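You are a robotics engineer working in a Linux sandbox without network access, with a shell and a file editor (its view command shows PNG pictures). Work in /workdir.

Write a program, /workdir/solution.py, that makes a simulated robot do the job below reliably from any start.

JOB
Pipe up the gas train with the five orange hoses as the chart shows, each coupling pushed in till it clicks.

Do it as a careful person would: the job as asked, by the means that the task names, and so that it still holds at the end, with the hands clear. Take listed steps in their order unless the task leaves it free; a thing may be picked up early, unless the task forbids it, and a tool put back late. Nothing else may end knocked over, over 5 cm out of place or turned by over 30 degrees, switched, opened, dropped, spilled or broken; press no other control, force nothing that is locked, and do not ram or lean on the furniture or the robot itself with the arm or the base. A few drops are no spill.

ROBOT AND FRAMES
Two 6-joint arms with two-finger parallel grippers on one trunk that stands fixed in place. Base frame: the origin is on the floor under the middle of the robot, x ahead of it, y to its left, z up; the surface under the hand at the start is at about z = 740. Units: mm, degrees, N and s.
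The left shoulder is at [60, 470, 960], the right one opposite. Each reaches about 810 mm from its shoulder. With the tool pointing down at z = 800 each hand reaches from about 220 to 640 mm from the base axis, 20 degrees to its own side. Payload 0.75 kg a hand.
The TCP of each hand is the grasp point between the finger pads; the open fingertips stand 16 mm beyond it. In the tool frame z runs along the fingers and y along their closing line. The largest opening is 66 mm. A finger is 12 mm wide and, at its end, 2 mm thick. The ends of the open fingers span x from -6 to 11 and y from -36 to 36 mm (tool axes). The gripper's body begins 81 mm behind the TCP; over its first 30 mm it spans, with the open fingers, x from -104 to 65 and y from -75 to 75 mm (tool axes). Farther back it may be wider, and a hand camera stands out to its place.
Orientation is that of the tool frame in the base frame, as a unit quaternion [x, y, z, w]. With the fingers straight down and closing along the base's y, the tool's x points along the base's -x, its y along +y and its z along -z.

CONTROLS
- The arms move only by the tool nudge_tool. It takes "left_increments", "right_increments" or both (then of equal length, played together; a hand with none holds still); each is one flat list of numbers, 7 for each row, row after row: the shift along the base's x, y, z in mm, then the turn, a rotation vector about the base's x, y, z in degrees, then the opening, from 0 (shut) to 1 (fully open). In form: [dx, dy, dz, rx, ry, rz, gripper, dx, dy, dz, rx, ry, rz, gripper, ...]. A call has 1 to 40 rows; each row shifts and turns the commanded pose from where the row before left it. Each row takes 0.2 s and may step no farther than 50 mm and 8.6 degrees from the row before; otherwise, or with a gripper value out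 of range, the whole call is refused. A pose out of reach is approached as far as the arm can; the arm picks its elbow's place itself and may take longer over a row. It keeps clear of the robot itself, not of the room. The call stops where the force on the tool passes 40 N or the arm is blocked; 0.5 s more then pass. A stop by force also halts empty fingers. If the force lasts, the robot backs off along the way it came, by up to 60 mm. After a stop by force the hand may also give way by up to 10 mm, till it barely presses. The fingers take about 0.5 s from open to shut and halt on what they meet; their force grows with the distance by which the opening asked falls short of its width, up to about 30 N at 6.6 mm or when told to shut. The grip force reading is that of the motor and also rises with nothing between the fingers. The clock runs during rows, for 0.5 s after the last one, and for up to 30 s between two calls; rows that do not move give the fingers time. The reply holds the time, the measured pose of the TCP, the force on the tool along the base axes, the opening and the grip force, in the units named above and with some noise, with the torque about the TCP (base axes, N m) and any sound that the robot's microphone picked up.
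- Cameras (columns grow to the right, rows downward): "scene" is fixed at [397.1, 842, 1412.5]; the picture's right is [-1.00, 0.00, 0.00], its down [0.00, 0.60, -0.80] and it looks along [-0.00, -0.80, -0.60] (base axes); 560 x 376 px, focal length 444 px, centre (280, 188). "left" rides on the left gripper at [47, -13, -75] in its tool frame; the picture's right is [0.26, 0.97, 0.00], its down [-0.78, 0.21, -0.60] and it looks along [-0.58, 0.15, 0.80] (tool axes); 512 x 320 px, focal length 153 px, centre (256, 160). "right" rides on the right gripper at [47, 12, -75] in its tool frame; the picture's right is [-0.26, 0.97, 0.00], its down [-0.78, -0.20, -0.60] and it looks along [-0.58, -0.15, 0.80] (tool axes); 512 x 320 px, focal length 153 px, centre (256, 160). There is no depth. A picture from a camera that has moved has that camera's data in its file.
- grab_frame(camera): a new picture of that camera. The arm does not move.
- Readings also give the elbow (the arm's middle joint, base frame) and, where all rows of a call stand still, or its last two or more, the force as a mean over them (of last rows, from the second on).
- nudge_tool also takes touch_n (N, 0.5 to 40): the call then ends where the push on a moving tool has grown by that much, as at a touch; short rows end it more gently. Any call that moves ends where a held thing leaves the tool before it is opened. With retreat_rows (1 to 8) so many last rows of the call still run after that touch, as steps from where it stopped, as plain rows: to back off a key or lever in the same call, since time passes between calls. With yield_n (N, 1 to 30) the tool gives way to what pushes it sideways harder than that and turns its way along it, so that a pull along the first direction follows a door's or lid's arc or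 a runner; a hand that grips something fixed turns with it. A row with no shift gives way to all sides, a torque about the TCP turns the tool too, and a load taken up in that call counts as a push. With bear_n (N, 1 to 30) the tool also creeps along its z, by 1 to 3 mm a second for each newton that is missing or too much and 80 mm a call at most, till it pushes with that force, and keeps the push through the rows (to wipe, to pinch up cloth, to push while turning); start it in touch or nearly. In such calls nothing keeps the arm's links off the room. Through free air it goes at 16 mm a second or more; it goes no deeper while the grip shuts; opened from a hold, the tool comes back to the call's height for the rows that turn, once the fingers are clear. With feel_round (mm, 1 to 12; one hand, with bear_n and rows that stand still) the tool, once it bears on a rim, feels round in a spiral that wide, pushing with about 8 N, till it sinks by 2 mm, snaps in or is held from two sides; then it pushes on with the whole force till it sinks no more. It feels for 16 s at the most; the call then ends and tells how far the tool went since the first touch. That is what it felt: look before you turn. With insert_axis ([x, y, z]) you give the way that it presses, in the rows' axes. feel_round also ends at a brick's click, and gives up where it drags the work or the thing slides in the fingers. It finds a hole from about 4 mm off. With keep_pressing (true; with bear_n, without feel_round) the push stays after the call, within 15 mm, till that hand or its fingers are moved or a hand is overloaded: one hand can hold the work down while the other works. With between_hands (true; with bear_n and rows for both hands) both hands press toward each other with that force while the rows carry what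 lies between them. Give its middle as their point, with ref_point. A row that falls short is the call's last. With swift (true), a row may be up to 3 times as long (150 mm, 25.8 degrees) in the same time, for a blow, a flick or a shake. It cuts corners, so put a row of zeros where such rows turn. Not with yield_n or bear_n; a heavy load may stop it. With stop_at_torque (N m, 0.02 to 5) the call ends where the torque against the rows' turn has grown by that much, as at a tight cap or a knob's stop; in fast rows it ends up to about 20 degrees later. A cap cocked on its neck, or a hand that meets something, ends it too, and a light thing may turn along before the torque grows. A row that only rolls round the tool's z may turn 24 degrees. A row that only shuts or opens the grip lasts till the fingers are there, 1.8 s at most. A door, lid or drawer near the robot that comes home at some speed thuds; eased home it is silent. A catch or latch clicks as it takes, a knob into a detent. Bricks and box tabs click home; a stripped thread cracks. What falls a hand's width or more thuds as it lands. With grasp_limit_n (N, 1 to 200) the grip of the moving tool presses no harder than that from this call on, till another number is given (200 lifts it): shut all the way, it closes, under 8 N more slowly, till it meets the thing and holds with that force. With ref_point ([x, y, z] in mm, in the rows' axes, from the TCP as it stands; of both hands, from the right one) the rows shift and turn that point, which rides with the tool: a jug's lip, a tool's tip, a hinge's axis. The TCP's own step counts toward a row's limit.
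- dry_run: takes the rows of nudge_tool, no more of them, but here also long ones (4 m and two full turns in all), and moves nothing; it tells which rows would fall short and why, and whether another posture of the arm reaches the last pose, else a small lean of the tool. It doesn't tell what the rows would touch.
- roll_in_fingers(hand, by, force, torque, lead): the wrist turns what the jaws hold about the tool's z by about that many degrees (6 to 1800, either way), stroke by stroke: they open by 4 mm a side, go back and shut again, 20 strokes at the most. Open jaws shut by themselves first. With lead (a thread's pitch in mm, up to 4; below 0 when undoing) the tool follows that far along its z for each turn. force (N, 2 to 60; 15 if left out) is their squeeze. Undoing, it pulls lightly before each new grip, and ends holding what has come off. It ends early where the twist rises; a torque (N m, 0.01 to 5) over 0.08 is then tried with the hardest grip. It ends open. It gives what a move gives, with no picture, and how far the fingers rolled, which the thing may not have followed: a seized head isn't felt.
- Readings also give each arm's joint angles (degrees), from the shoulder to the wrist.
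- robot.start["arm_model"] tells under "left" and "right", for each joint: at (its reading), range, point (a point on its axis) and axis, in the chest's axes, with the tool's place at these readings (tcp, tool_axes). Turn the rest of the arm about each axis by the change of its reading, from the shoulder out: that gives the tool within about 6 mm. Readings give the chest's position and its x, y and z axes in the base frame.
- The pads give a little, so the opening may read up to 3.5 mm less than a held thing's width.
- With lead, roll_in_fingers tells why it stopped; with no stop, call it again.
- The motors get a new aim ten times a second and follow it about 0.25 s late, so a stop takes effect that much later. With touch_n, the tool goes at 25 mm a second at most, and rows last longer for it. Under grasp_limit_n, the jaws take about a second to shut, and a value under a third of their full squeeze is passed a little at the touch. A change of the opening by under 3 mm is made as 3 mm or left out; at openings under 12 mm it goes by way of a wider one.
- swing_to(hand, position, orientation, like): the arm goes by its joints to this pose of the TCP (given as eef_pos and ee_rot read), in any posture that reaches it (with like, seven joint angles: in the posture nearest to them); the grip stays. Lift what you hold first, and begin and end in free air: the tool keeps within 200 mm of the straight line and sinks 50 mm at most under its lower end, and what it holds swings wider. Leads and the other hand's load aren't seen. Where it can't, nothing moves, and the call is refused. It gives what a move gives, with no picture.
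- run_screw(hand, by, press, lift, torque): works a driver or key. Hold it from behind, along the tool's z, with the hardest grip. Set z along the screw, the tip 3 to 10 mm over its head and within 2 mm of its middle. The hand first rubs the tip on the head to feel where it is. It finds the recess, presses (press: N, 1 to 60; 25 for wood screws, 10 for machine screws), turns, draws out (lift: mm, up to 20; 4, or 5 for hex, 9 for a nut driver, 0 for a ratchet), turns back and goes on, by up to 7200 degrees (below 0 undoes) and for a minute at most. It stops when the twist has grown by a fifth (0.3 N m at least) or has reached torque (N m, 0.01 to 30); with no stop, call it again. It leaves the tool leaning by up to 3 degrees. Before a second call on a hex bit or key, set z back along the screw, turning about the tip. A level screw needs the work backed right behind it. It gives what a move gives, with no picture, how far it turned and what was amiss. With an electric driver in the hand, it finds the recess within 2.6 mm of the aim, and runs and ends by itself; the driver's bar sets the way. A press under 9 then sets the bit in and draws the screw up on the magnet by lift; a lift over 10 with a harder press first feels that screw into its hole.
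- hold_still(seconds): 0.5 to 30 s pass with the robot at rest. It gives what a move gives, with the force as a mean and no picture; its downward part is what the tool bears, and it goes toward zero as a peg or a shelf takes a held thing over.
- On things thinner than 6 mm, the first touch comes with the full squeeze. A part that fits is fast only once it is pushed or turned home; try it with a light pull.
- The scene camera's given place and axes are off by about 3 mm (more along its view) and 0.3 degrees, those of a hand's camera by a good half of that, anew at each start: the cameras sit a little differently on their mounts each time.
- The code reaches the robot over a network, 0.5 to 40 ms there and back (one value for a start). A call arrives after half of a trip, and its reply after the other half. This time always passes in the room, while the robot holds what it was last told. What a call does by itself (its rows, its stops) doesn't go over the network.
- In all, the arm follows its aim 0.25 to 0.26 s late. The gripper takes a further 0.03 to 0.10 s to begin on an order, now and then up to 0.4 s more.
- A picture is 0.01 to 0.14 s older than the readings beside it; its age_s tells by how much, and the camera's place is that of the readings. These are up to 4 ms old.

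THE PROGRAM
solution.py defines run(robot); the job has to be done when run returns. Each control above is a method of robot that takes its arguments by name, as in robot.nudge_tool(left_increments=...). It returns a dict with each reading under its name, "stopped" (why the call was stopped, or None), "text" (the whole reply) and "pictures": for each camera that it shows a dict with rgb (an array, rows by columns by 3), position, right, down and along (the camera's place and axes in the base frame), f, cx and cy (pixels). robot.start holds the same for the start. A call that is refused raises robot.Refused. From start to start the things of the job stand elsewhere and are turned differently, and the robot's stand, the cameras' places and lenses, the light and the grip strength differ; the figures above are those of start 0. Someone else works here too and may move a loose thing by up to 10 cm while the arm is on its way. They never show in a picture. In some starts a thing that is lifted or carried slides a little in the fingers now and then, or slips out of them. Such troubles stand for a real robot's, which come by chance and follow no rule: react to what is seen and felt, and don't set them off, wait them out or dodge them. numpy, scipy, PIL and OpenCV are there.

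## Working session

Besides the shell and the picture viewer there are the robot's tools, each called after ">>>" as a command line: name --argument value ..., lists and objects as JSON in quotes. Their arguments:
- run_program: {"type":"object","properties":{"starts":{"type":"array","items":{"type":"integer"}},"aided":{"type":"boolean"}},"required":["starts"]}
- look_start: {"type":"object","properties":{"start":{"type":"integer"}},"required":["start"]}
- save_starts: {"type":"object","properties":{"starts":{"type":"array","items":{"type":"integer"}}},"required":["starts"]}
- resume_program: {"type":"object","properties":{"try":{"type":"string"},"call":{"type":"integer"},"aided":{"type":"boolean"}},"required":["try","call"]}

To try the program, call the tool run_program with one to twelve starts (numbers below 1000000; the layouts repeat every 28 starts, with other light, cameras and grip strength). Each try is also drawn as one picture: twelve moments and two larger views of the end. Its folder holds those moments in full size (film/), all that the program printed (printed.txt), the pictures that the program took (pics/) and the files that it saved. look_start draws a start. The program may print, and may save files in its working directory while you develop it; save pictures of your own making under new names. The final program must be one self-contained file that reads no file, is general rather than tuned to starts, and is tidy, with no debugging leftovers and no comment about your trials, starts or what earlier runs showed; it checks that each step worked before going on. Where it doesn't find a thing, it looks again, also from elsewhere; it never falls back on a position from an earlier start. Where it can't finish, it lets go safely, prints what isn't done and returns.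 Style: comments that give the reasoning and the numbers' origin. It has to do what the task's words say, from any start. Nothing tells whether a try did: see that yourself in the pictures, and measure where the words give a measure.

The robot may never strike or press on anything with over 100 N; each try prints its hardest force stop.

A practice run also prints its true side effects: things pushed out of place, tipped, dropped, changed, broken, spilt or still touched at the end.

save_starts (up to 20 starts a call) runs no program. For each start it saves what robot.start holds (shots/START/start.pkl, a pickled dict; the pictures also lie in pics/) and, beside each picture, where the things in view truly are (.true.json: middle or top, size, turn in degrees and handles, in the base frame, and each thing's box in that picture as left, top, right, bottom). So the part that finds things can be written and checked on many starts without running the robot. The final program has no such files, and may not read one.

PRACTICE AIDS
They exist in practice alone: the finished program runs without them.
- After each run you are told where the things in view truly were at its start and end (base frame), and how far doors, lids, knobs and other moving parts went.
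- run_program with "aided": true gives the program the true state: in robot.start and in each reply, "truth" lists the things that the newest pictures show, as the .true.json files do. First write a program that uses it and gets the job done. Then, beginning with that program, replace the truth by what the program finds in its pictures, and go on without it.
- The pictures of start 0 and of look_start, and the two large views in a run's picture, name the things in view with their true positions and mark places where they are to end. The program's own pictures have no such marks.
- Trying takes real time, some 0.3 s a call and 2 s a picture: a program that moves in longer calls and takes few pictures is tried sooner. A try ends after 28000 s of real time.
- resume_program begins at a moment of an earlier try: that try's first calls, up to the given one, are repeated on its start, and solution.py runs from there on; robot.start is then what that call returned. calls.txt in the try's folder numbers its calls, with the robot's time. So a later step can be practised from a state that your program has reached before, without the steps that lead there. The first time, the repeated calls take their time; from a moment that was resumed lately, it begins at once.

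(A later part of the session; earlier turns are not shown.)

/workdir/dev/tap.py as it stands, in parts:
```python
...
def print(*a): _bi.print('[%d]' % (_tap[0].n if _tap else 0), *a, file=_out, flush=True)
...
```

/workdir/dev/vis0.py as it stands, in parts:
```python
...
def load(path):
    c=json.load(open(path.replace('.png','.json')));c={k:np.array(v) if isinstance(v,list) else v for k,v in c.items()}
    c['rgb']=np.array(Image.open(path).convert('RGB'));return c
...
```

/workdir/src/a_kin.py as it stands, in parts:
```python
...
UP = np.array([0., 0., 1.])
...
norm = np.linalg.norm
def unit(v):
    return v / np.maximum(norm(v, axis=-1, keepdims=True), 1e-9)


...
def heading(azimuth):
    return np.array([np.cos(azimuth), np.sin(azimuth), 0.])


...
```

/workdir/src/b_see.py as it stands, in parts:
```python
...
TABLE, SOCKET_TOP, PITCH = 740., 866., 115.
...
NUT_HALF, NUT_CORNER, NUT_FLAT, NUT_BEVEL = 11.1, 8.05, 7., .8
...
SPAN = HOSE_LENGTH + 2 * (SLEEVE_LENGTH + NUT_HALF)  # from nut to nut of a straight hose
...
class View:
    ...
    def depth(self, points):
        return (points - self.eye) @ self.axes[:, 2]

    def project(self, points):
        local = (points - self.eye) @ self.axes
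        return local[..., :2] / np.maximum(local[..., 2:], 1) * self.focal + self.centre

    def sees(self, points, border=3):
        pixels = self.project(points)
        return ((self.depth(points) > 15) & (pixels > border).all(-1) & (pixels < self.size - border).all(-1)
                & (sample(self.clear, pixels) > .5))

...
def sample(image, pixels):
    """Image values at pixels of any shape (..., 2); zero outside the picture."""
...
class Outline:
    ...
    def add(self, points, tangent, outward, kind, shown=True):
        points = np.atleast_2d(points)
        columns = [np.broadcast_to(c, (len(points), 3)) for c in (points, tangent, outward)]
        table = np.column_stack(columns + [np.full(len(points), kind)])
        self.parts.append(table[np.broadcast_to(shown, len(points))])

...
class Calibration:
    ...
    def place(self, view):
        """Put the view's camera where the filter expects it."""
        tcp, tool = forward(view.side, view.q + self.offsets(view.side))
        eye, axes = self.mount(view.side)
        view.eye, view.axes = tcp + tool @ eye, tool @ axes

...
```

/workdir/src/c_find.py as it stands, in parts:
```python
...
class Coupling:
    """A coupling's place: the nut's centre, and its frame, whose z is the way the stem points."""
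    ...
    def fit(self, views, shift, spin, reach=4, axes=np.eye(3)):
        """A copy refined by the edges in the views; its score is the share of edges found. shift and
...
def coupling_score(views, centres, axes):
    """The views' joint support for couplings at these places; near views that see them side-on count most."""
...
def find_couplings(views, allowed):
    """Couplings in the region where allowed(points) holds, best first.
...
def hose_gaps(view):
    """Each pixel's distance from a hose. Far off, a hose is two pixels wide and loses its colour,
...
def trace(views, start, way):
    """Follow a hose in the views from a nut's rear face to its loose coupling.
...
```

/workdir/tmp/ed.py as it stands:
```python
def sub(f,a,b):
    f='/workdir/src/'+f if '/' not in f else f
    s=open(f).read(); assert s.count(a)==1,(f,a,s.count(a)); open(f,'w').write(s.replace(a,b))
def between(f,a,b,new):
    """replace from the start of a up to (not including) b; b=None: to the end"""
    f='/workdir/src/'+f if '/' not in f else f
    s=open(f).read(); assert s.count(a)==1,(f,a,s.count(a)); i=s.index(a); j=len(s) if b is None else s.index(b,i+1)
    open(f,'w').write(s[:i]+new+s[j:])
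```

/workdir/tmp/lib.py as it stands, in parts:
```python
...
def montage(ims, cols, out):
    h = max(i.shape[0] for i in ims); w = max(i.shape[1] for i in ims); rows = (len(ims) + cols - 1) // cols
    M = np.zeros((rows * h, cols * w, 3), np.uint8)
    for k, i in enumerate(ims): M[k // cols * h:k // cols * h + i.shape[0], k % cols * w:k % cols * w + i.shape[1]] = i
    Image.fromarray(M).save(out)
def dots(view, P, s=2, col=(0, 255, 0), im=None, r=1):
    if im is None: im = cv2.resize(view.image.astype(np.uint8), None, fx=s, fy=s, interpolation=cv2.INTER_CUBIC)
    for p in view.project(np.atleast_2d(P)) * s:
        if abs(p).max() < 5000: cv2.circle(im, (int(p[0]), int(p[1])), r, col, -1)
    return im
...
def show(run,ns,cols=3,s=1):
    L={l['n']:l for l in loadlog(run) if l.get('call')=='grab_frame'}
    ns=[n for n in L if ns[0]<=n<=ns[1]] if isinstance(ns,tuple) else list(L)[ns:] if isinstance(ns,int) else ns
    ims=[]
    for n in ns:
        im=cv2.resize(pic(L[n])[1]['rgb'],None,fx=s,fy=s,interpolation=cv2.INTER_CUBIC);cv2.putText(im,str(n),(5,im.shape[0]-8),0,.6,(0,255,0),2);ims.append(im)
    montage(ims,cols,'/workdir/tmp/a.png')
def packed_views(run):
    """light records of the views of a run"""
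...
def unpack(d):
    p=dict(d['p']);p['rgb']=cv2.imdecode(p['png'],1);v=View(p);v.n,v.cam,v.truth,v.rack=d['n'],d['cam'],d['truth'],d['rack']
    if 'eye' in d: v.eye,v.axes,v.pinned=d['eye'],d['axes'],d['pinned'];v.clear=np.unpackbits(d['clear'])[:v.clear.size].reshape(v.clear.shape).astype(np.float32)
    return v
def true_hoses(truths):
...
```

View /workdir/tmp/a.png

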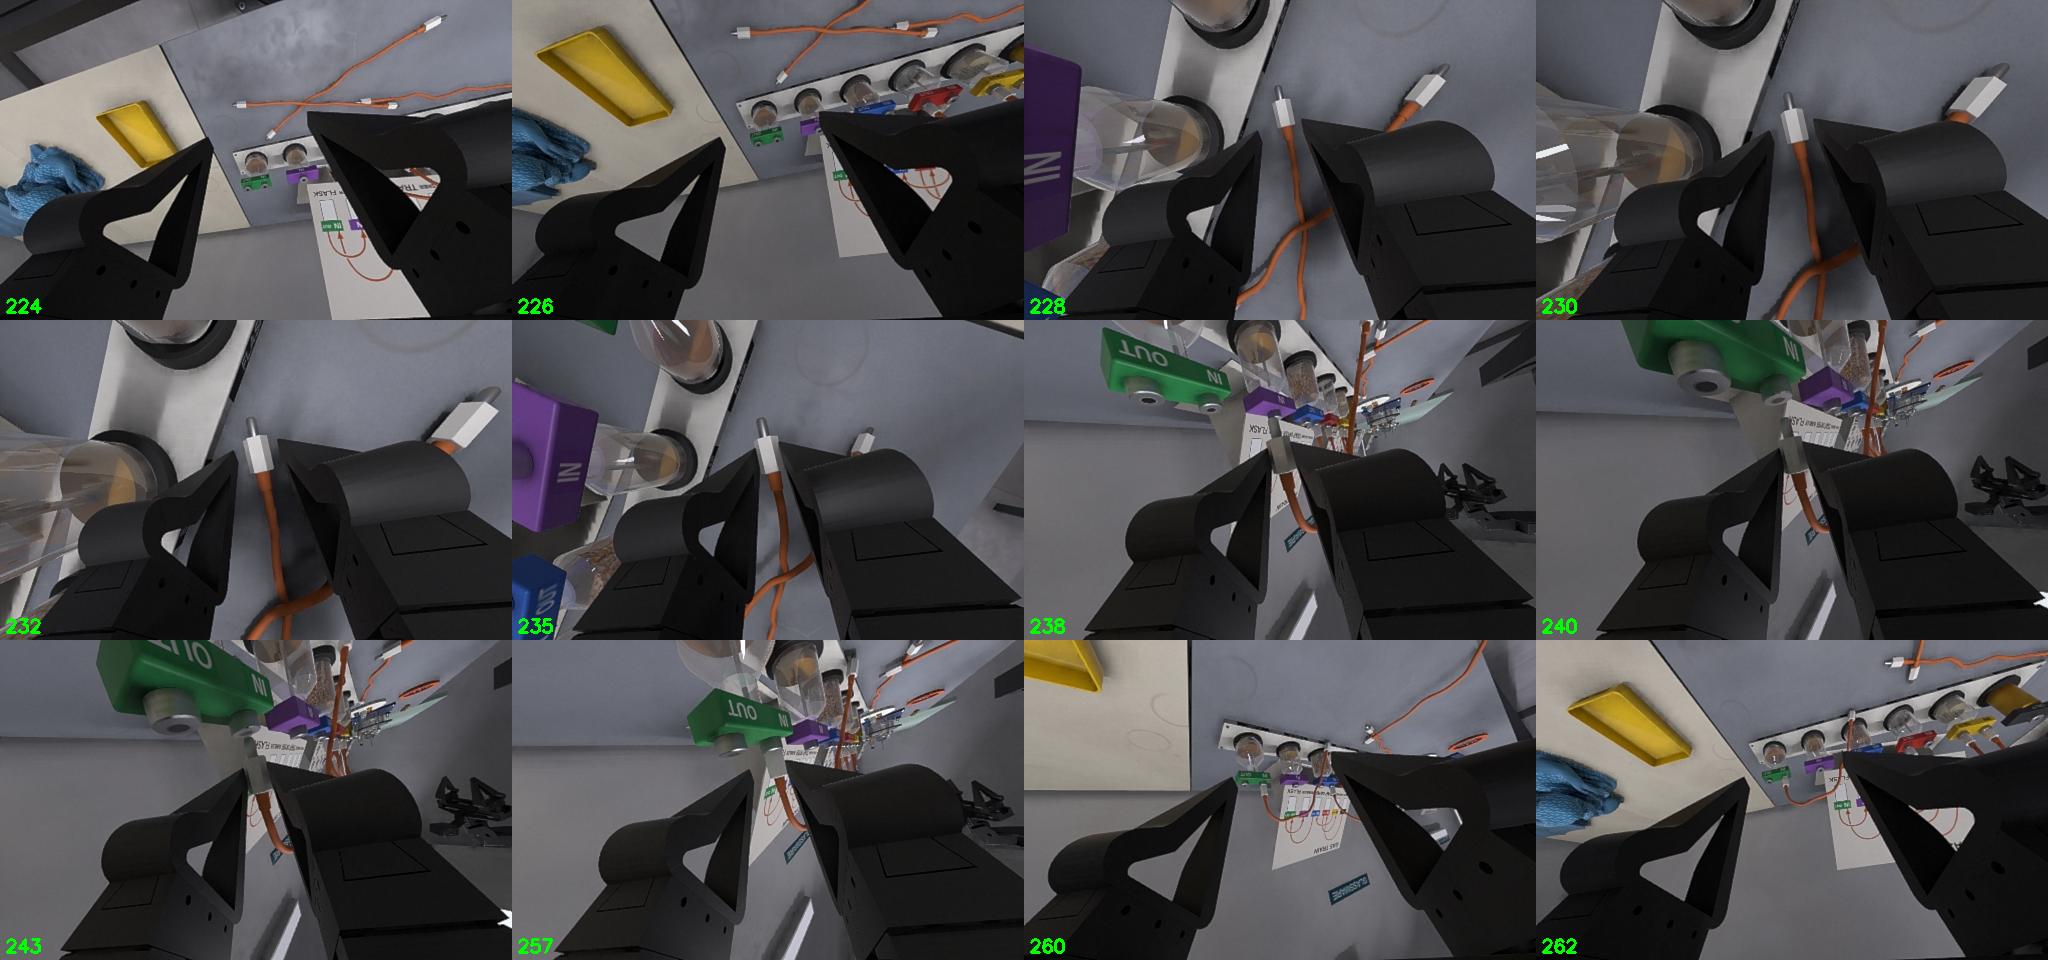

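```bash
cd /workdir; cat tmp/t10.py | head -20; ls runs | sed 's/_start.*//' | uniq -c | tr '\n' ' '; du -sh runs; df -h /workdir | tail -1
```

```text
exec(open('/workdir/tmp/lib.py').read())
# offline checks on run 019: survey detection, refind, standing
for run in sys.argv[1:]:
    L=loadlog(run); B={l['n']:l['before'] for l in L if 'call' in l}; V=views_of(run); txt=open(f'/workdir/runs/{run}/out.txt').read().splitlines()
    ns=[int(t[1:t.index(']')]) for t in txt if '] found' in t][:2]
    for n in ns:
        vs=[v for v in V if v.n<=n][-4:]; o,A=vs[-1].rack
        for v in vs: v.eye=v.eye-UP*o[2]
        t=time.time(); cs=find_couplings(vs,lambda p:(p[...,0]>185)&(p[...,2]<850)&(p[...,0]<640))
        T=[t_ for v in vs for t_ in v.truth if t_['name']=='hose coupling' and t_['centre'][2]<800]
        print(run,n,len({tuple(t_['centre']) for t_ in T}),'%.1fs'%(time.time()-t),[(round(float(c.score),2),int(min(norm(c.centre-t_['centre']) for t_ in T)),round(float(c.centre[2]))) for c in cs])
    for t in [t for t in txt if 'SEATED' in t][:4]:
        n=int(t[1:t.index(']')]); port=' '.join(t.split()[2:4]); v=[v for v in V if v.n==n][0]; o,A=v.rack
        print(t); standing([v],o+A@PORTS[port])
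        for p in PORTS:
            if p not in B[n]['room']['plugged'] and abs(PORTS[p][1]-PORTS[port][1])<120: print('   empty',end=''); standing([v],o+A@PORTS[p])
      1 003       1 004       1 005       1 006       1 007       1 008       1 009       1 010       1 011       3 012       4 013       2 014       4 015       1 016       1 017       1 018       4 019       1 020       1 021       6 022      12 023 3.1G	runs
/dev/vda        252G  4.9G   77G   7% /
```

```bash
cd /workdir; cat > tmp/mksv.py <<'E'
exec(open('/workdir/tmp/lib.py').read())
import re
S=[]
for d in sorted(glob.glob('/workdir/runs/0[2-9]*_start*')):
    run=os.path.basename(d)
    if run<'022' or not os.path.exists(d+'/log.pkl'): continue
    V=packed_views(run);txt=open(d+'/out.txt').read()
    for k,n in enumerate(int(a) for a in re.findall(r'\[(\d+)\] found',txt)):
        vs=[v for v in V if v['n']<=n][-4:];H=true_hoses([v['truth'] for v in vs])
        H=[h for h in H if h['centre'][2]<850]
        for v in vs: v.pop('before',None)
        if k==0 or (max(h['top_z'] for h in H)>750 if H else 0): S.append(dict(run=run,n=n,k=k,views=vs,hoses=H))
pickle.dump(S,open('/workdir/tmp/sv.pkl','wb'));print(len(S),[(s['run'][2:],s['k']) for s in S])
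E
python tmp/mksv.py; python - <<'E'
exec(open('/workdir/tmp/lib.py').read())
S=pickle.load(open('/workdir/tmp/sv.pkl','rb'))
ims=[]
for s in S:
    if s['k']==0 and s['run'] in('023_start10','023_start8','023_start11','023_start14'):
        for v in [unpack(d) for d in s['views']][::2]:
            ims.append(cv2.resize(v.image[:150,60:460].astype(np.uint8),None,fx=2.4,fy=2.4,interpolation=cv2.INTER_CUBIC))
montage(ims,2,'/workdir/tmp/a.png')
E
```

```text
38 [('2_start0', 0), ('2_start1', 0), ('2_start2', 0), ('2_start3', 0), ('2_start3', 4), ('2_start3', 5), ('2_start3', 6), ('2_start4', 0), ('2_start5', 0), ('2_start5', 1), ('2_start5', 2), ('2_start5', 3), ('2_start5', 4), ('3_start0', 0), ('3_start10', 0), ('3_start11', 0), ('3_start12', 0), ('3_start13', 0), ('3_start13', 1), ('3_start13', 2), ('3_start13', 3), ('3_start13', 4), ('3_start13', 5), ('3_start13', 6), ('3_start14', 0), ('3_start14', 1), ('3_start14', 2), ('3_start14', 3), ('3_start2', 0), ('3_start2', 4), ('3_start3', 0), ('3_start6', 0), ('3_start7', 0), ('3_start8', 0), ('3_start8', 1), ('3_start8', 2), ('3_start8', 3), ('3_start9', 0)]
```

View /workdir/tmp/a.png

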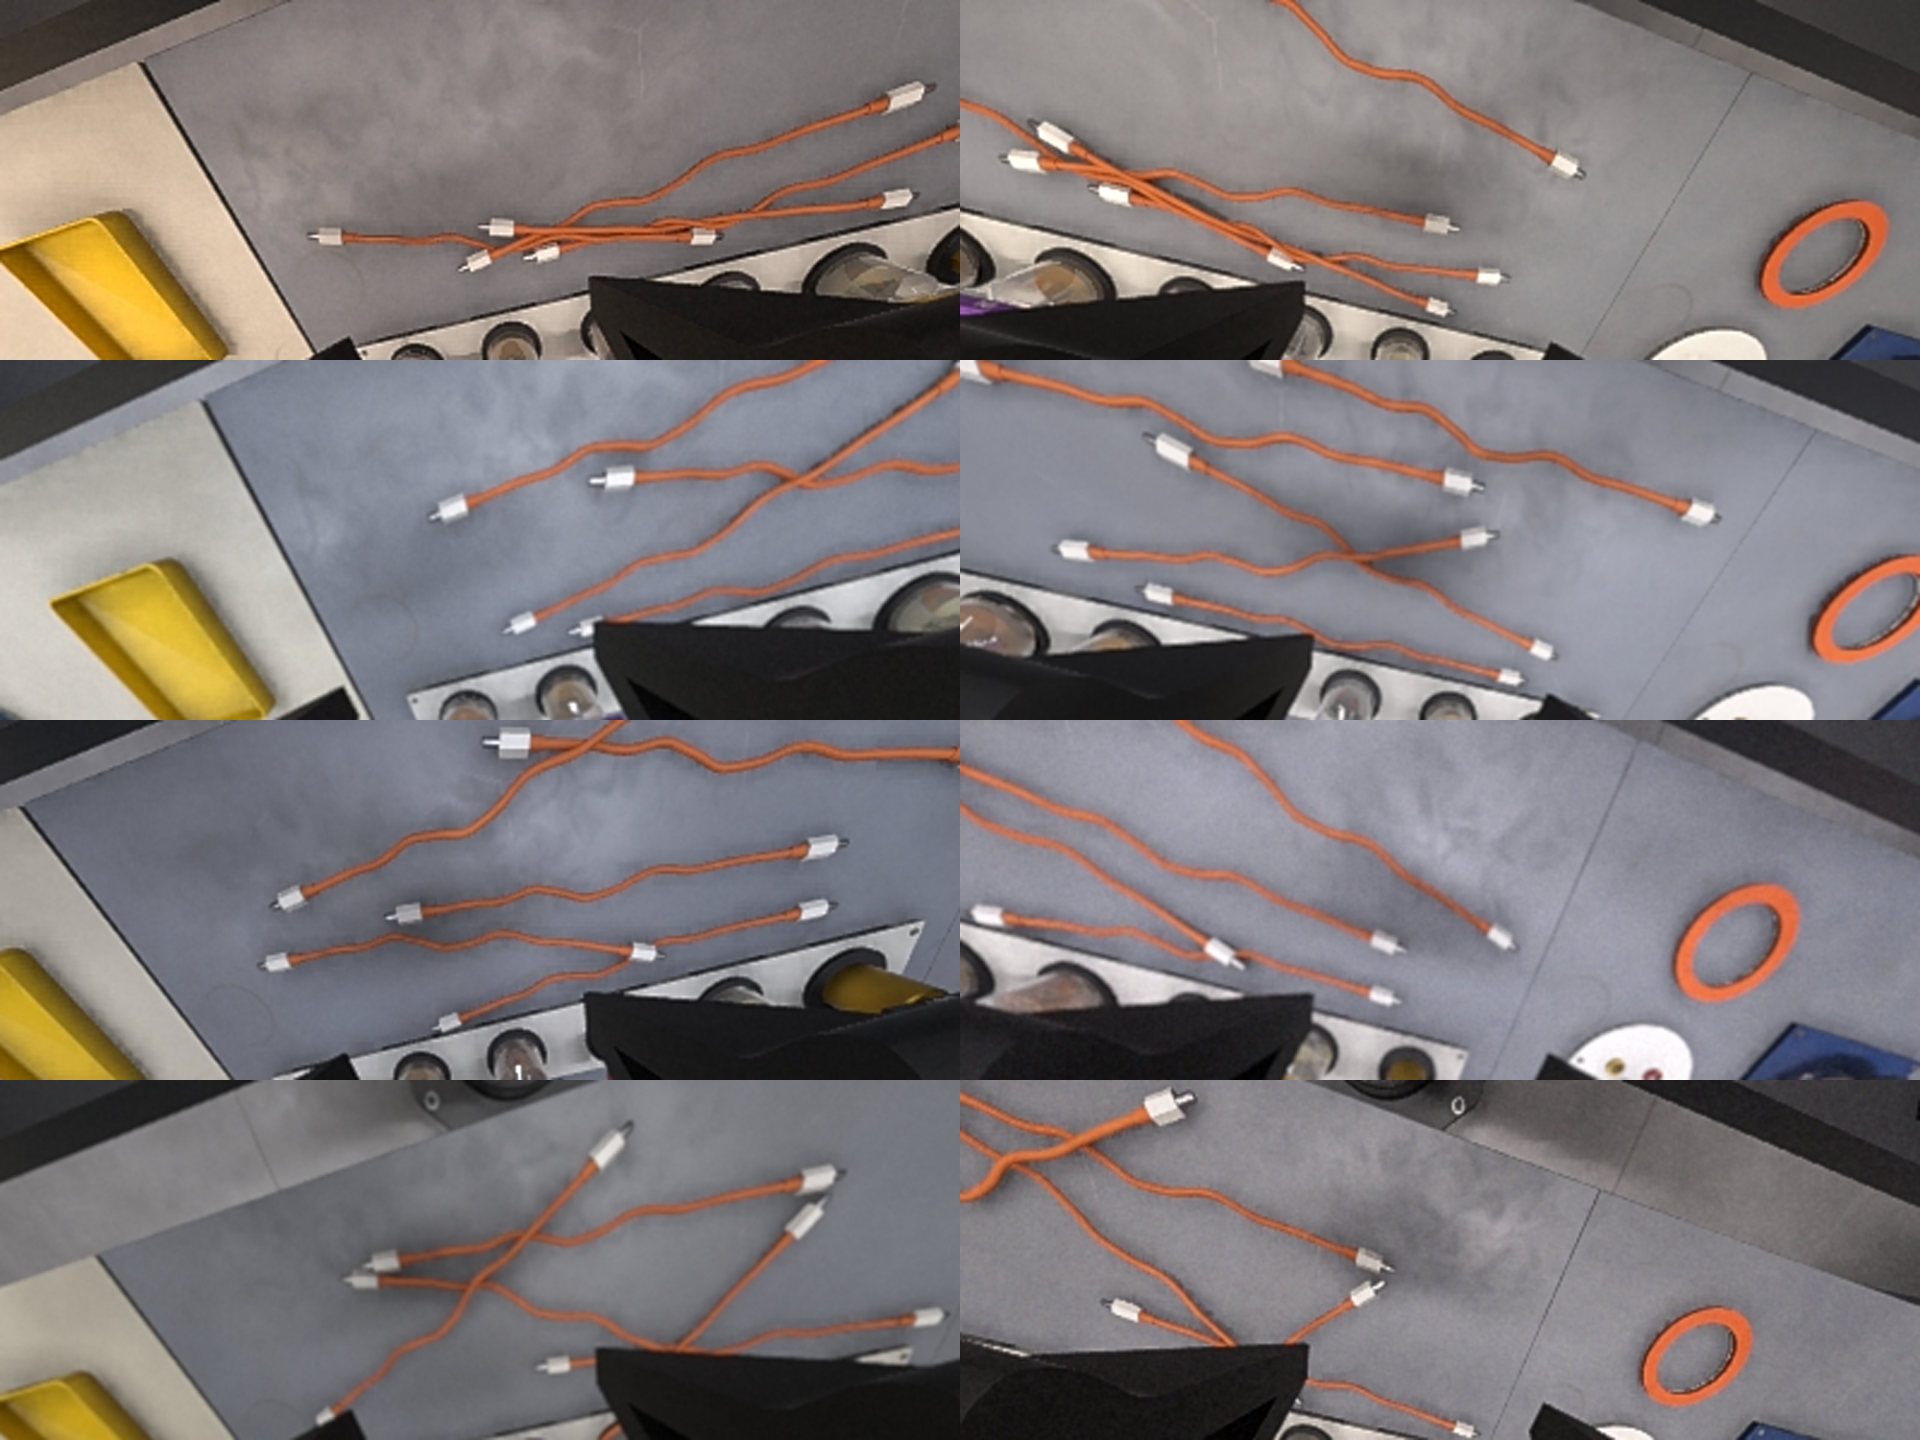

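```bash
cd /workdir; python - <<'E'
exec(open('/workdir/tmp/ed.py').read())
between('c_find.py','def trace(views, start, way):',None,'''def trace(views, coupling, ceiling):
    """Follow a hose in the views from this coupling to its other one.

    A beam search lays smooth curves of the hose's length, 10 mm at a time, and keeps those that run
    on orange in most views, and below ceiling(length still to go). Returns the curve, the other
    coupling and how well the views bear them out.
    """
    step, beam, length = 10., 500, SPAN - 2 * NUT_HALF
    gaps = [hose_gaps(view) for view in views]
    bends = np.array([[0., 0.]] + [heading(k * 2 * np.pi / count)[:2] * size
                                   for size, count in ((.12, 6), (.27, 10), (.5, 12)) for k in range(count)])

    def misfit(points):
        """0 on the hose and 1 well off it, over the views; what a view can't see counts half."""
        return np.mean([np.where(view.sees(points), np.minimum(
            sample(gap, view.project(points)) * view.depth(points) / view.focal / 5, 1), .5)
            for view, gap in zip(views, gaps)], 0)

    ways, costs, best = np.array([-coupling.axis]), np.zeros(1), (np.inf,)
    curves = np.array([coupling.centre + np.outer([NUT_HALF, NUT_HALF + step], ways[0])])
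    for count in range(2, int((length + 30) / step)):
        side = unit(np.cross(ways, [.36, .48, .8]))
        onward = unit(ways[:, None] + bends[:, :1] * side[:, None] + bends[:, 1:] * np.cross(ways, side)[:, None])
        points = curves[:, -1:] + step * onward
        total = (costs[:, None] + misfit(points) + .9 * (bends**2).sum(1) + np.maximum(TABLE + 2 - points[..., 2], 0) / 3
                 + np.maximum(points[..., 2] - ceiling(length - count * step), 0) / 30)
        points, onward, total = points.reshape(-1, 3), onward.reshape(-1, 3), total.ravel()
        order = np.argsort(total)[:beam * 8]
        cells = np.c_[points[order] / 4, onward[order] * 4].round()  # alike curves would crowd out the rest
        order = order[np.sort(np.unique(cells, axis=0, return_index=True)[1])[:beam]]
        curves = np.concatenate([curves[order // len(bends)], points[order, None]], 1)
        ways, costs = onward[order], total[order]
        for past in (-3, 0, 3) if count * step > length - 20 else ():
            centres = curves[:, -1] + ways * (NUT_HALF + past)
            merit = costs / count - .4 * coupling_score(views, centres, ways) + .15 * ((count * step + past - length) / 20)**2
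            k = merit.argmin()
            best = min(best, (merit[k], curves[k], Coupling(centres[k], ways[k])), key=lambda b: b[0])
    return best[1], best[2].fit(views, 3, 8), 1 - misfit(best[1]).mean()
''')
E
cat > tmp/t18.py <<'E'
exec(open('/workdir/tmp/lib.py').read())
S=pickle.load(open('/workdir/tmp/sv.pkl','rb'));out={}
for i,s in enumerate(S):
    if i%2!=int(sys.argv[1]): continue
    vs=[unpack(d) for d in s['views']];o,A=vs[-1].rack
    def ob(p):
        x,y,z=np.moveaxis((p-o)@A,-1,0);return (p[...,0]>185)&(x<90)&(abs(y)<620)&(z<960)&~((abs(x)<45)&(z>866))
    cs=[c for c in find_couplings(vs,ob) if c.score>.3]
    out[i]=[((c.centre,c.axis,c.score),cur,(e.centre,e.axis,e.score),q) for c in cs for cur,e,q in [trace(vs,c,lambda left:TABLE+10)]]
pickle.dump(out,open('/workdir/tmp/r%s.pkl'%sys.argv[1],'wb'))
E
(OMP_NUM_THREADS=1 python tmp/t18.py 0 & OMP_NUM_THREADS=1 python tmp/t18.py 1; wait) 2>&1 | tail
cat > tmp/t19.py <<'E'
exec(open('/workdir/tmp/lib.py').read())
S=pickle.load(open('/workdir/tmp/sv.pkl','rb'));R={**pickle.load(open('/workdir/tmp/r0.pkl','rb')),**pickle.load(open('/workdir/tmp/r1.pkl','rb'))}
tot=bad=0
for i,s in enumerate(S):
    row=[]
    for c,cur,e,q in R[i]:
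        d,h,k=min(((norm(np.array(x['centre'])-c[0]),h,k) for h in s['hoses'] for k,x in enumerate(h['ends'])),key=lambda t:t[0]) if s['hoses'] else (99,0,0)
        if d>18: row.append('false(q%.2f)'%q);continue
        if len(h['ends'])<2: continue
        tot+=1;err=norm(np.array(h['ends'][1-k]['centre'])-e[0]-(np.array(h['ends'][k]['centre'])-c[0]))
        if err>12: bad+=1;row.append('%.0f(q%.2f s%.2f)'%(err,q,e[2]))
    if row: print(i,s['run'],s['k'],len(R[i]),row)
print(tot,bad)
E
python tmp/t19.py
```

```text
0 022_start0 0 11 ['41(q0.87 s0.36)', '32(q0.88 s0.24)']
2 022_start2 0 10 ['56(q0.95 s0.11)']
3 022_start3 0 7 ['16(q0.74 s0.44)', '13(q0.62 s0.34)']
4 022_start3 4 3 ['184(q0.83 s0.48)', 'false(q0.63)']
5 022_start3 5 2 ['false(q0.61)', 'false(q0.48)']
6 022_start3 6 4 ['false(q0.42)', 'false(q0.62)', 'false(q0.56)']
7 022_start4 0 10 ['13(q0.69 s0.61)']
8 022_start5 0 10 ['74(q0.91 s0.13)', '14(q0.95 s0.53)', '91(q0.90 s0.16)']
9 022_start5 1 9 ['76(q0.92 s0.14)', '100(q0.90 s0.12)', 'false(q0.60)']
10 022_start5 2 8 ['13(q0.85 s0.35)', 'false(q0.60)', 'false(q0.51)']
11 022_start5 3 6 ['40(q0.89 s0.28)', 'false(q0.60)', 'false(q0.56)']
12 022_start5 4 3 ['false(q0.59)']
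13 023_start0 0 11 ['37(q0.88 s0.34)', 'false(q0.46)']
14 023_start10 0 9 ['13(q0.90 s0.31)', '28(q0.58 s0.00)', '89(q0.91 s0.68)', '13(q0.90 s0.24)']
15 023_start11 0 9 ['13(q0.81 s0.37)', '62(q0.82 s0.19)']
16 023_start12 0 11 ['15(q0.77 s0.59)', 'false(q0.47)']
17 023_start13 0 11 ['12(q0.84 s0.50)', '12(q0.91 s0.46)', '138(q0.97 s0.21)', '137(q0.87 s0.15)', '16(q0.84 s0.73)']
18 023_start13 1 7 ['142(q0.97 s0.27)', '131(q0.86 s0.19)']
19 023_start13 2 7 ['142(q0.98 s0.25)', '132(q0.88 s0.17)', '13(q0.91 s0.61)', 'false(q0.55)']
20 023_start13 3 4 ['false(q0.62)']
21 023_start13 4 4 ['false(q0.54)']
22 023_start13 5 4 ['false(q0.59)']
23 023_start13 6 4 ['15(q0.82 s0.58)', 'false(q0.56)', 'false(q0.46)']
24 023_start14 0 9 ['42(q0.64 s0.14)', '13(q0.85 s0.54)', '12(q0.72 s0.51)']
26 023_start14 2 7 ['false(q0.56)']
28 023_start2 0 10 ['17(q0.65 s0.51)', '57(q0.94 s0.13)']
29 023_start2 4 4 ['false(q0.43)', 'false(q0.52)']
31 023_start6 0 10 ['12(q0.67 s0.41)']
33 023_start8 0 9 ['307(q0.74 s0.58)', '278(q0.81 s0.19)', '296(q0.88 s0.13)', 'false(q0.82)']
34 023_start8 1 7 ['283(q0.79 s0.20)', '282(q0.88 s0.20)']
35 023_start8 2 6 ['258(q0.71 s0.22)', '49(q0.91 s0.15)', '285(q0.91 s0.13)', 'false(q0.44)']
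36 023_start8 3 4 ['17(q0.92 s0.39)', '293(q0.64 s0.03)', '246(q0.69 s0.13)', 'false(q0.54)']
37 023_start9 0 11 ['14(q0.90 s0.48)']
251 51
```

```bash
cd /workdir; cat > tmp/t20.py <<'E'
exec(open('/workdir/tmp/lib.py').read())
S=pickle.load(open('/workdir/tmp/sv.pkl','rb'));R={**pickle.load(open('/workdir/tmp/r0.pkl','rb')),**pickle.load(open('/workdir/tmp/r1.pkl','rb'))}
ims=[];cols=[(0,255,0),(255,0,255),(0,255,255),(255,255,0),(0,0,255),(255,255,255),(0,0,0)]
for i in map(int,sys.argv[1:]):
    vs=[unpack(d) for d in S[i]['views']]
    for v in (vs[1],vs[3]):
        im=cv2.resize(v.image.astype(np.uint8),None,fx=2.2,fy=2.2,interpolation=cv2.INTER_CUBIC)
        for k,(c,cur,e,q) in enumerate(R[i]):
            if q>.6: dots(v,cur,2.2,cols[k%7],im)
        ims.append(im[:300,100:1030])
montage(ims,2,'/workdir/tmp/a.png')
E
python tmp/t20.py 17 33 14 8
```

```text
(no output)
```

View /workdir/tmp/a.png

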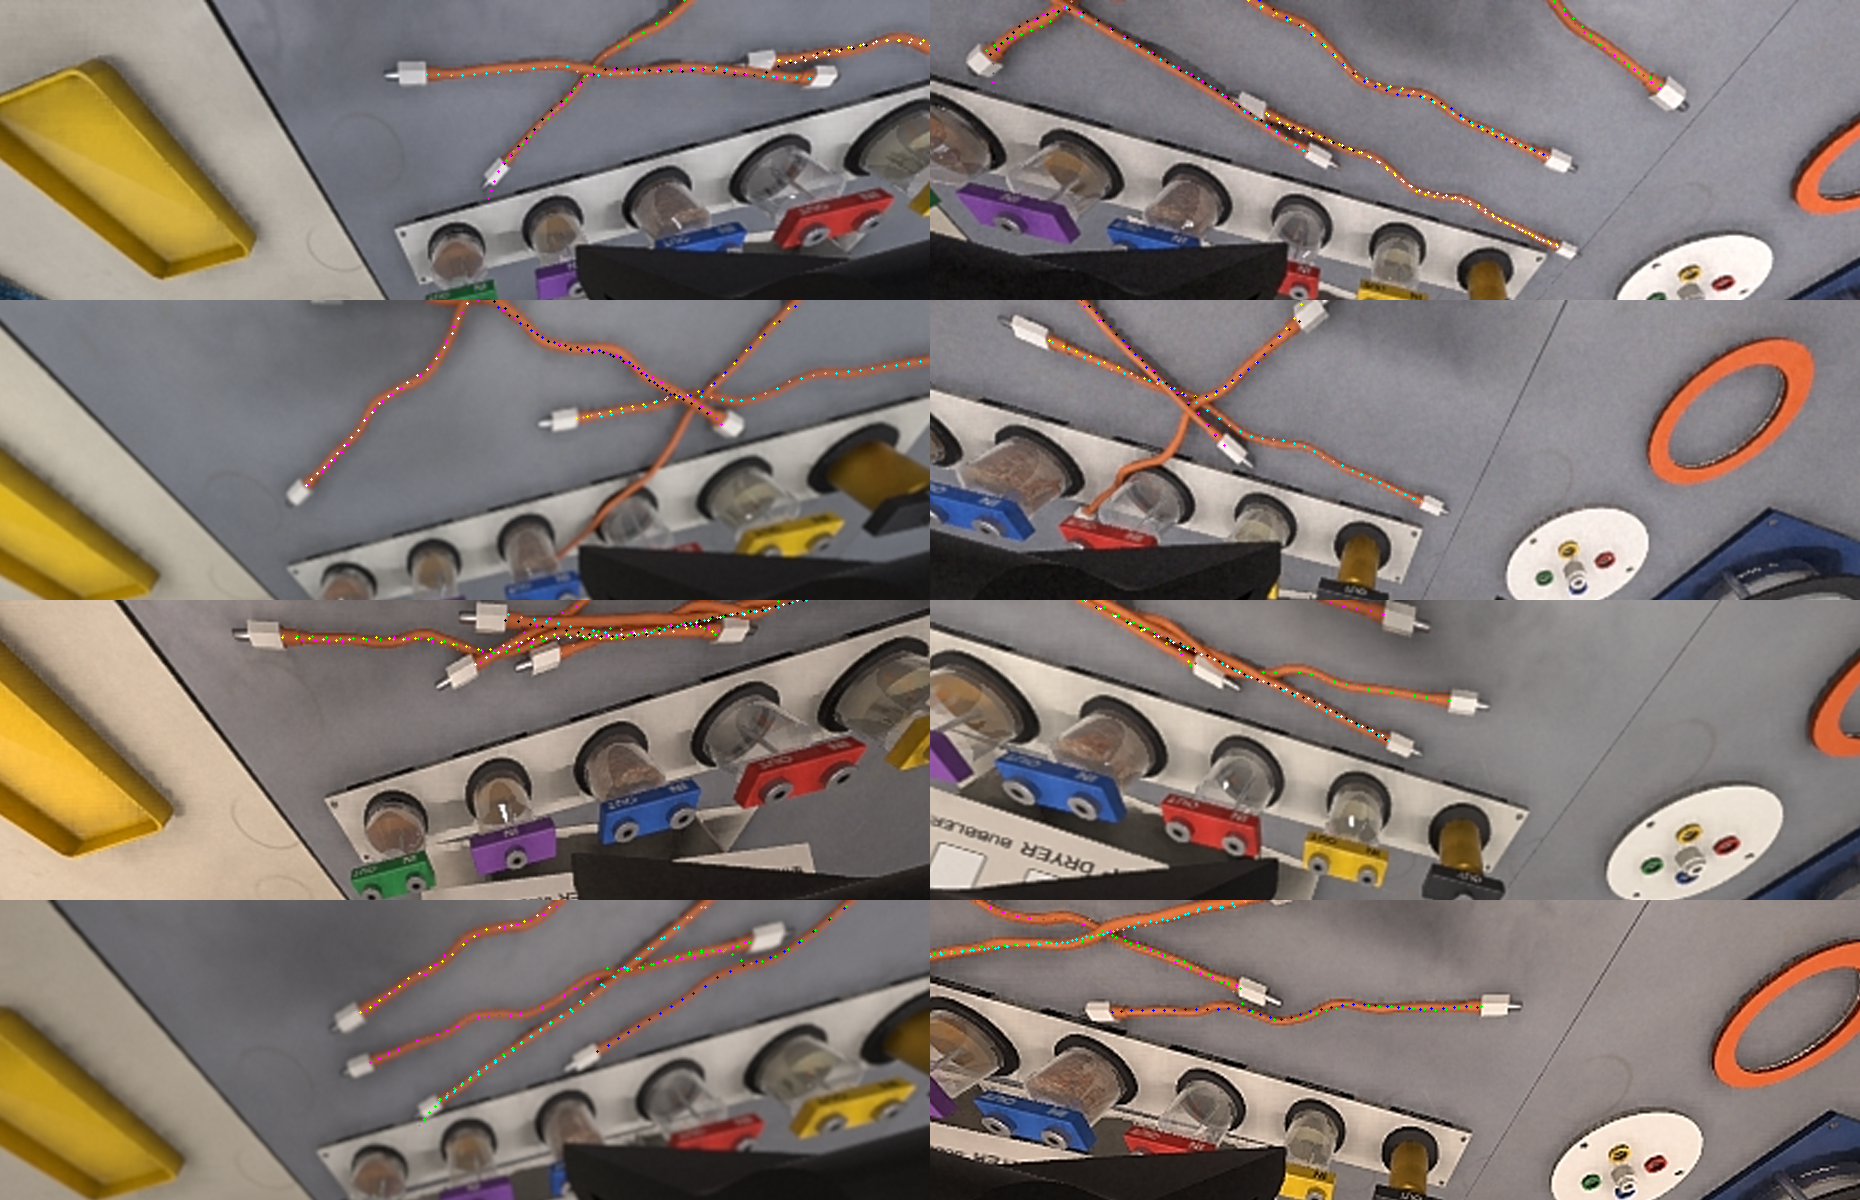

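```bash
cd /workdir; python - <<'E'
exec(open('/workdir/tmp/ed.py').read())
sub('c_find.py','def trace(views, coupling, ceiling):','def trace(views, coupling, hanging):')
sub('c_find.py','''    on orange in most views, and below ceiling(length still to go). Returns the curve, the other
    coupling and how well the views bear them out.
''','''    on orange in most views. Returns the curve, the other coupling and how well the views bear them out.
''')
between('c_find.py','    def misfit(points):','    ways, costs, best','''    def misfit(points):
        """0 on the hose and 1 well off it, over the views that see the place."""
        seen = np.array([view.sees(points) for view in views])
        off = [sample(gap, view.project(points)) * view.depth(points) / view.focal / 5 for view, gap in zip(views, gaps)]
        return ((seen * np.minimum(off, 1)).sum(0) + .5 * W0) / (seen.sum(0) + W0)

    def unlikely(points, ways, left):
        """A hanging hose comes down from among the finished ones; a loose one lies low and about straight."""
        if hanging:
            return np.maximum(points[..., 2] - SOCKET_TOP - .7 * left, 0) / 30
        return np.maximum(points[..., 2] - TABLE - 10, 0) / W2 + W1 * (1 - (ways * unit(points - coupling.centre)).sum(-1))

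''')
sub('c_find.py','''                 + np.maximum(points[..., 2] - ceiling(length - count * step), 0) / 30)''','''                 + unlikely(points, onward, length - count * step))''')
E
cat > tmp/t18.py <<'E'
exec(open('/workdir/tmp/lib.py').read())
W0,W1,W2=map(float,sys.argv[2:5])
S=pickle.load(open('/workdir/tmp/sv.pkl','rb'));out={}
cache='/workdir/tmp/cs%s.pkl'%sys.argv[1];CS=pickle.load(open(cache,'rb')) if os.path.exists(cache) else {}
for i,s in enumerate(S):
    if i%2!=int(sys.argv[1]): continue
    vs=[unpack(d) for d in s['views']];o,A=vs[-1].rack
    def ob(p):
        x,y,z=np.moveaxis((p-o)@A,-1,0);return (p[...,0]>185)&(x<90)&(abs(y)<620)&(z<960)&~((abs(x)<45)&(z>866))
    key=s['run'],s['n']
    if key not in CS: CS[key]=[c for c in find_couplings(vs,ob) if c.score>.3]
    out[i]=[((c.centre,c.axis,c.score),cur,(e.centre,e.axis,e.score),q) for c in CS[key] for cur,e,q in [trace(vs,c,False)]]
pickle.dump(out,open('/workdir/tmp/r%s.pkl'%sys.argv[1],'wb'));pickle.dump(CS,open(cache,'wb'))
E
sed -i 's/if err>12/if err>20/' tmp/t19.py
for w in "0.6 3 60" "0.6 8 60"; do (OMP_NUM_THREADS=1 python tmp/t18.py 0 $w & OMP_NUM_THREADS=1 python tmp/t18.py 1 $w; wait) 2>&1 | tail -3; python tmp/t19.py | sed "s/'false([^)]*)',* *//g" | grep -v '\[\]'; done
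```

```text
3 022_start3 0 7 ['46(q0.70 s0.10)']
4 022_start3 4 3 ['186(q0.89 s0.65)', ]
14 023_start10 0 9 ['89(q0.91 s0.67)']
24 023_start14 0 9 ['46(q0.81 s0.10)']
30 023_start3 0 8 ['48(q0.70 s0.12)']
33 023_start8 0 9 ['306(q0.87 s0.64)', ]
251 6
4 022_start3 4 3 ['171(q0.57 s0.33)', ]
24 023_start14 0 9 ['42(q0.81 s0.15)']
33 023_start8 0 9 ['307(q0.86 s0.58)', ]
251 3
```

```bash
cd /workdir; python - <<'E'
exec(open('/workdir/tmp/ed.py').read())
sub('c_find.py','''(0) + .5 * W0) / (seen.sum(0) + W0)''','''(0) + .3) / (seen.sum(0) + .6)''')
sub('c_find.py','/ W2 + W1 *','/ 60 + 6 *')
open('/workdir/src/c_find.py','a').write('''

def stretch(curve, lengths):
    """Points of a curve, and its directions there, at these lengths along it."""
    marks = np.r_[0, np.cumsum(norm(np.diff(curve, axis=0), axis=1))]
    behind, points, ahead = [np.stack([np.interp(np.add(lengths, d), marks, x) for x in curve.T], -1) for d in (-8, 0, 8)]
    return points, unit(ahead - behind)


def dimming(view, curve, first, last):
    """The share by which a hose's bright crest fades between two lengths along it, or None if that
    does not show. The crest is the way along the hose whose dimmest point is brightest."""
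    points, ways = stretch(curve, np.arange(first, last, 1.))
    band = points[:, None] + np.arange(-6, 6.1, .4)[:, None] * unit(np.cross(ways, UP))[:, None]
    if len(points) < 12 or not view.sees(points).all():
        return None
    glow = sample(view.red - view.pale, view.project(band))
    crest = glow[0]
    for row in glow[1:]:
        crest = np.minimum(row, np.max([crest, np.r_[crest[1:], 0], np.r_[0, crest[:-1]]], 0))
    return 1 - crest.max() / max(min(glow[:4].max(), glow[-4:].max()), .01)


def lies_under(views, curve, other):
    """How much more the one hose is dimmed than the other where they meet; the lower one lies in
    the upper one's shadow. Negative if it is on top, and zero if they do not meet."""
    lengths = np.arange(0, SPAN - 2 * NUT_HALF, 2.)
    near = norm(stretch(curve, lengths)[0][:, None, :2] - stretch(other, lengths)[0][:, :2], axis=2) < 8
    total, weights = 0., 1e-9
    for view in views if near.any() else ():
        dims = [dimming(view, c, max(at[0] - PAD, 0), min(at[-1] + PAD, lengths[-1]))
                for c, at in ((curve, lengths[near.any(1)]), (other, lengths[near.any(0)]))]
        if None not in dims:
            weight = 1 / view.depth(stretch(curve, lengths[near.any(1)].mean())[0])**2
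            total, weights = total + weight * (dims[0] - dims[1]), weights + weight
            DBG.append(np.round(dims, 2).tolist()) #D
    return total / weights
''')
E
cat > tmp/t21.py <<'E'
exec(open('/workdir/tmp/lib.py').read())
PAD=float(sys.argv[1])
S=pickle.load(open('/workdir/tmp/sv.pkl','rb'));R={**pickle.load(open('/workdir/tmp/r0.pkl','rb')),**pickle.load(open('/workdir/tmp/r1.pkl','rb'))}
for i,s in enumerate(S):
    if s['k']: continue
    vs=[unpack(d) for d in s['views']];H=[]
    for c,cur,e,q in R[i]:
        if q>.6 and not any(norm(h[0][-1]-c[0])<30 for h in H):
            h=min(((norm(np.array(x['centre'])-c[0]),h) for h in s['hoses'] for x in h['ends']),key=lambda t:t[0])[1];H.append((cur,h))
    for (a,ha),(b,hb) in combinations(H,2):
        DBG=[];u=lies_under(vs,a,b)
        d=norm(a[:,None,:2]-b[:,:2],axis=2);ia,ib=np.unravel_index(d.argmin(),d.shape)
        if d.min()<9: print(s['run'][2:],'at',ia,ib,'under %.2f'%u,'true top',ha['top_z'],hb['top_z'],'OK' if u*(hb['top_z']-ha['top_z'])>0 else 'BAD',DBG)
E
python tmp/t21.py 12
```

```text
2_start0 at 9 32 under 0.01 true top 747.0 750.0 OK [[0.07999999821186066, 0.05000000074505806], [0.09000000357627869, 0.10000000149011612]]
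2_start0 at 21 20 under 0.03 true top 747.0 747.0 BAD [[0.23000000417232513, 0.20999999344348907]]
2_start0 at 31 9 under -0.04 true top 750.0 747.0 OK [[0.029999999329447746, 0.09000000357627869], [0.07000000029802322, 0.09000000357627869]]
2_start1 at 24 11 under -0.03 true top 750.0 747.0 OK [[0.03999999910593033, 0.029999999329447746], [0.03999999910593033, 0.05999999865889549], [0.019999999552965164, 0.09000000357627869]]
2_start2 at 15 30 under 0.01 true top 747.0 750.0 OK [[0.029999999329447746, 0.009999999776482582], [0.07000000029802322, 0.009999999776482582], [0.009999999776482582, 0.05000000074505806], [0.009999999776482582, 0.029999999329447746]]
2_start5 at 16 12 under -0.06 true top 754.0 747.0 OK [[0.019999999552965164, 0.019999999552965164], [0.03999999910593033, 0.03999999910593033], [0.009999999776482582, 0.1599999964237213]]
3_start0 at 25 32 under -0.00 true top 747.0 750.0 BAD [[0.019999999552965164, 0.029999999329447746], [0.05000000074505806, 0.05000000074505806]]
3_start10 at 18 14 under 0.04 true top 751.0 759.0 OK [[0.05000000074505806, 0.019999999552965164], [0.05999999865889549, 0.019999999552965164]]
3_start10 at 27 28 under -0.03 true top 751.0 752.0 BAD [[0.019999999552965164, 0.14000000059604645], [0.12999999523162842, 0.07999999821186066], [0.029999999329447746, 0.11999999731779099]]
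3_start10 at 27 28 under 0.02 true top 751.0 752.0 OK [[0.09000000357627869, 0.11999999731779099], [0.14000000059604645, 0.03999999910593033], [0.029999999329447746, 0.10999999940395355]]
3_start10 at 28 31 under 0.02 true top 751.0 759.0 OK [[0.019999999552965164, 0.009999999776482582], [0.03999999910593033, 0.019999999552965164]]
3_start10 at 33 16 under 0.03 true top 751.0 752.0 OK [[0.1899999976158142, 0.10000000149011612], [0.17000000178813934, 0.20999999344348907], [0.12999999523162842, 0.05000000074505806]]
3_start10 at 33 15 under 0.02 true top 751.0 752.0 OK [[0.1899999976158142, 0.10999999940395355], [0.17000000178813934, 0.2199999988079071], [0.11999999731779099, 0.05000000074505806]]
3_start10 at 25 26 under 0.03 true top 759.0 752.0 BAD [[0.07999999821186066, 0.05000000074505806], [0.09000000357627869, 0.03999999910593033], [0.009999999776482582, 0.03999999910593033]]
3_start10 at 25 25 under -0.03 true top 759.0 752.0 OK [[0.10999999940395355, 0.11999999731779099], [0.029999999329447746, 0.07999999821186066], [0.019999999552965164, 0.019999999552965164]]
3_start10 at 22 22 under 0.05 true top 752.0 752.0 BAD [[0.25, 0.2199999988079071], [0.30000001192092896, 0.25]]
3_start11 at 19 9 under 0.02 true top 747.0 750.0 OK [[0.03999999910593033, 0.03999999910593033], [0.05999999865889549, 0.019999999552965164]]
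3_start12 at 27 23 under -0.51 true top 760.0 747.0 OK [[0.07000000029802322, 0.6299999952316284], [0.029999999329447746, 0.49000000953674316]]
3_start12 at 34 30 under -0.65 true top 760.0 747.0 OK [[0.029999999329447746, 0.47999998927116394], [0.019999999552965164, 0.8799999952316284]]
3_start12 at 24 34 under -0.02 true top 760.0 748.0 OK [[0.009999999776482582, 0.03999999910593033], [0.019999999552965164, 0.03999999910593033]]
3_start12 at 34 30 under -0.69 true top 760.0 747.0 OK [[0.009999999776482582, 0.5600000023841858], [0.009999999776482582, 0.8600000143051147]]
3_start12 at 1 0 under -0.00 true top 747.0 747.0 BAD [[0.9200000166893005, 0.9200000166893005]]
3_start13 at 24 14 under 0.08 true top 756.0 761.0 OK [[0.15000000596046448, 0.019999999552965164], [0.09000000357627869, 0.009999999776482582], [0.05000000074505806, 0.029999999329447746]]
3_start13 at 12 31 under 0.02 true top 756.0 750.0 BAD [[0.05000000074505806, 0.029999999329447746], [0.05000000074505806, 0.019999999552965164]]
3_start13 at 12 31 under 0.02 true top 756.0 750.0 BAD [[0.03999999910593033, 0.019999999552965164], [0.05000000074505806, 0.029999999329447746]]
3_start13 at 25 25 under -0.13 true top 750.0 750.0 BAD [[0.28999999165534973, 0.41999998688697815]]
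3_start14 at 28 6 under 0.84 true top 752.0 747.0 BAD [[0.9300000071525574, 0.09000000357627869]]
3_start2 at 15 30 under 0.00 true top 747.0 750.0 OK [[0.03999999910593033, 0.009999999776482582], [0.019999999552965164, 0.019999999552965164], [0.0, 0.019999999552965164], [0.07999999821186066, 0.07999999821186066]]
3_start7 at 6 25 under -0.00 true top 751.0 747.0 OK [[0.03999999910593033, 0.07000000029802322], [0.07000000029802322, 0.03999999910593033]]
3_start8 at 23 8 under 0.07 true top 766.0 750.0 BAD [[0.05999999865889549, 0.019999999552965164], [0.10000000149011612, 0.009999999776482582]]
3_start8 at 13 9 under -0.05 true top 750.0 757.0 BAD [[0.03999999910593033, 0.05999999865889549], [0.009999999776482582, 0.07999999821186066]]
3_start8 at 23 12 under -0.03 true top 747.0 766.0 BAD [[0.03999999910593033, 0.07000000029802322], [0.05999999865889549, 0.09000000357627869]]
3_start8 at 23 31 under 0.00 true top 747.0 757.0 OK [[0.11999999731779099, 0.019999999552965164], [0.05999999865889549, 0.1599999964237213]]
3_start8 at 13 32 under -0.02 true top 766.0 757.0 OK [[0.07999999821186066, 0.07000000029802322], [0.09000000357627869, 0.11999999731779099]]
```

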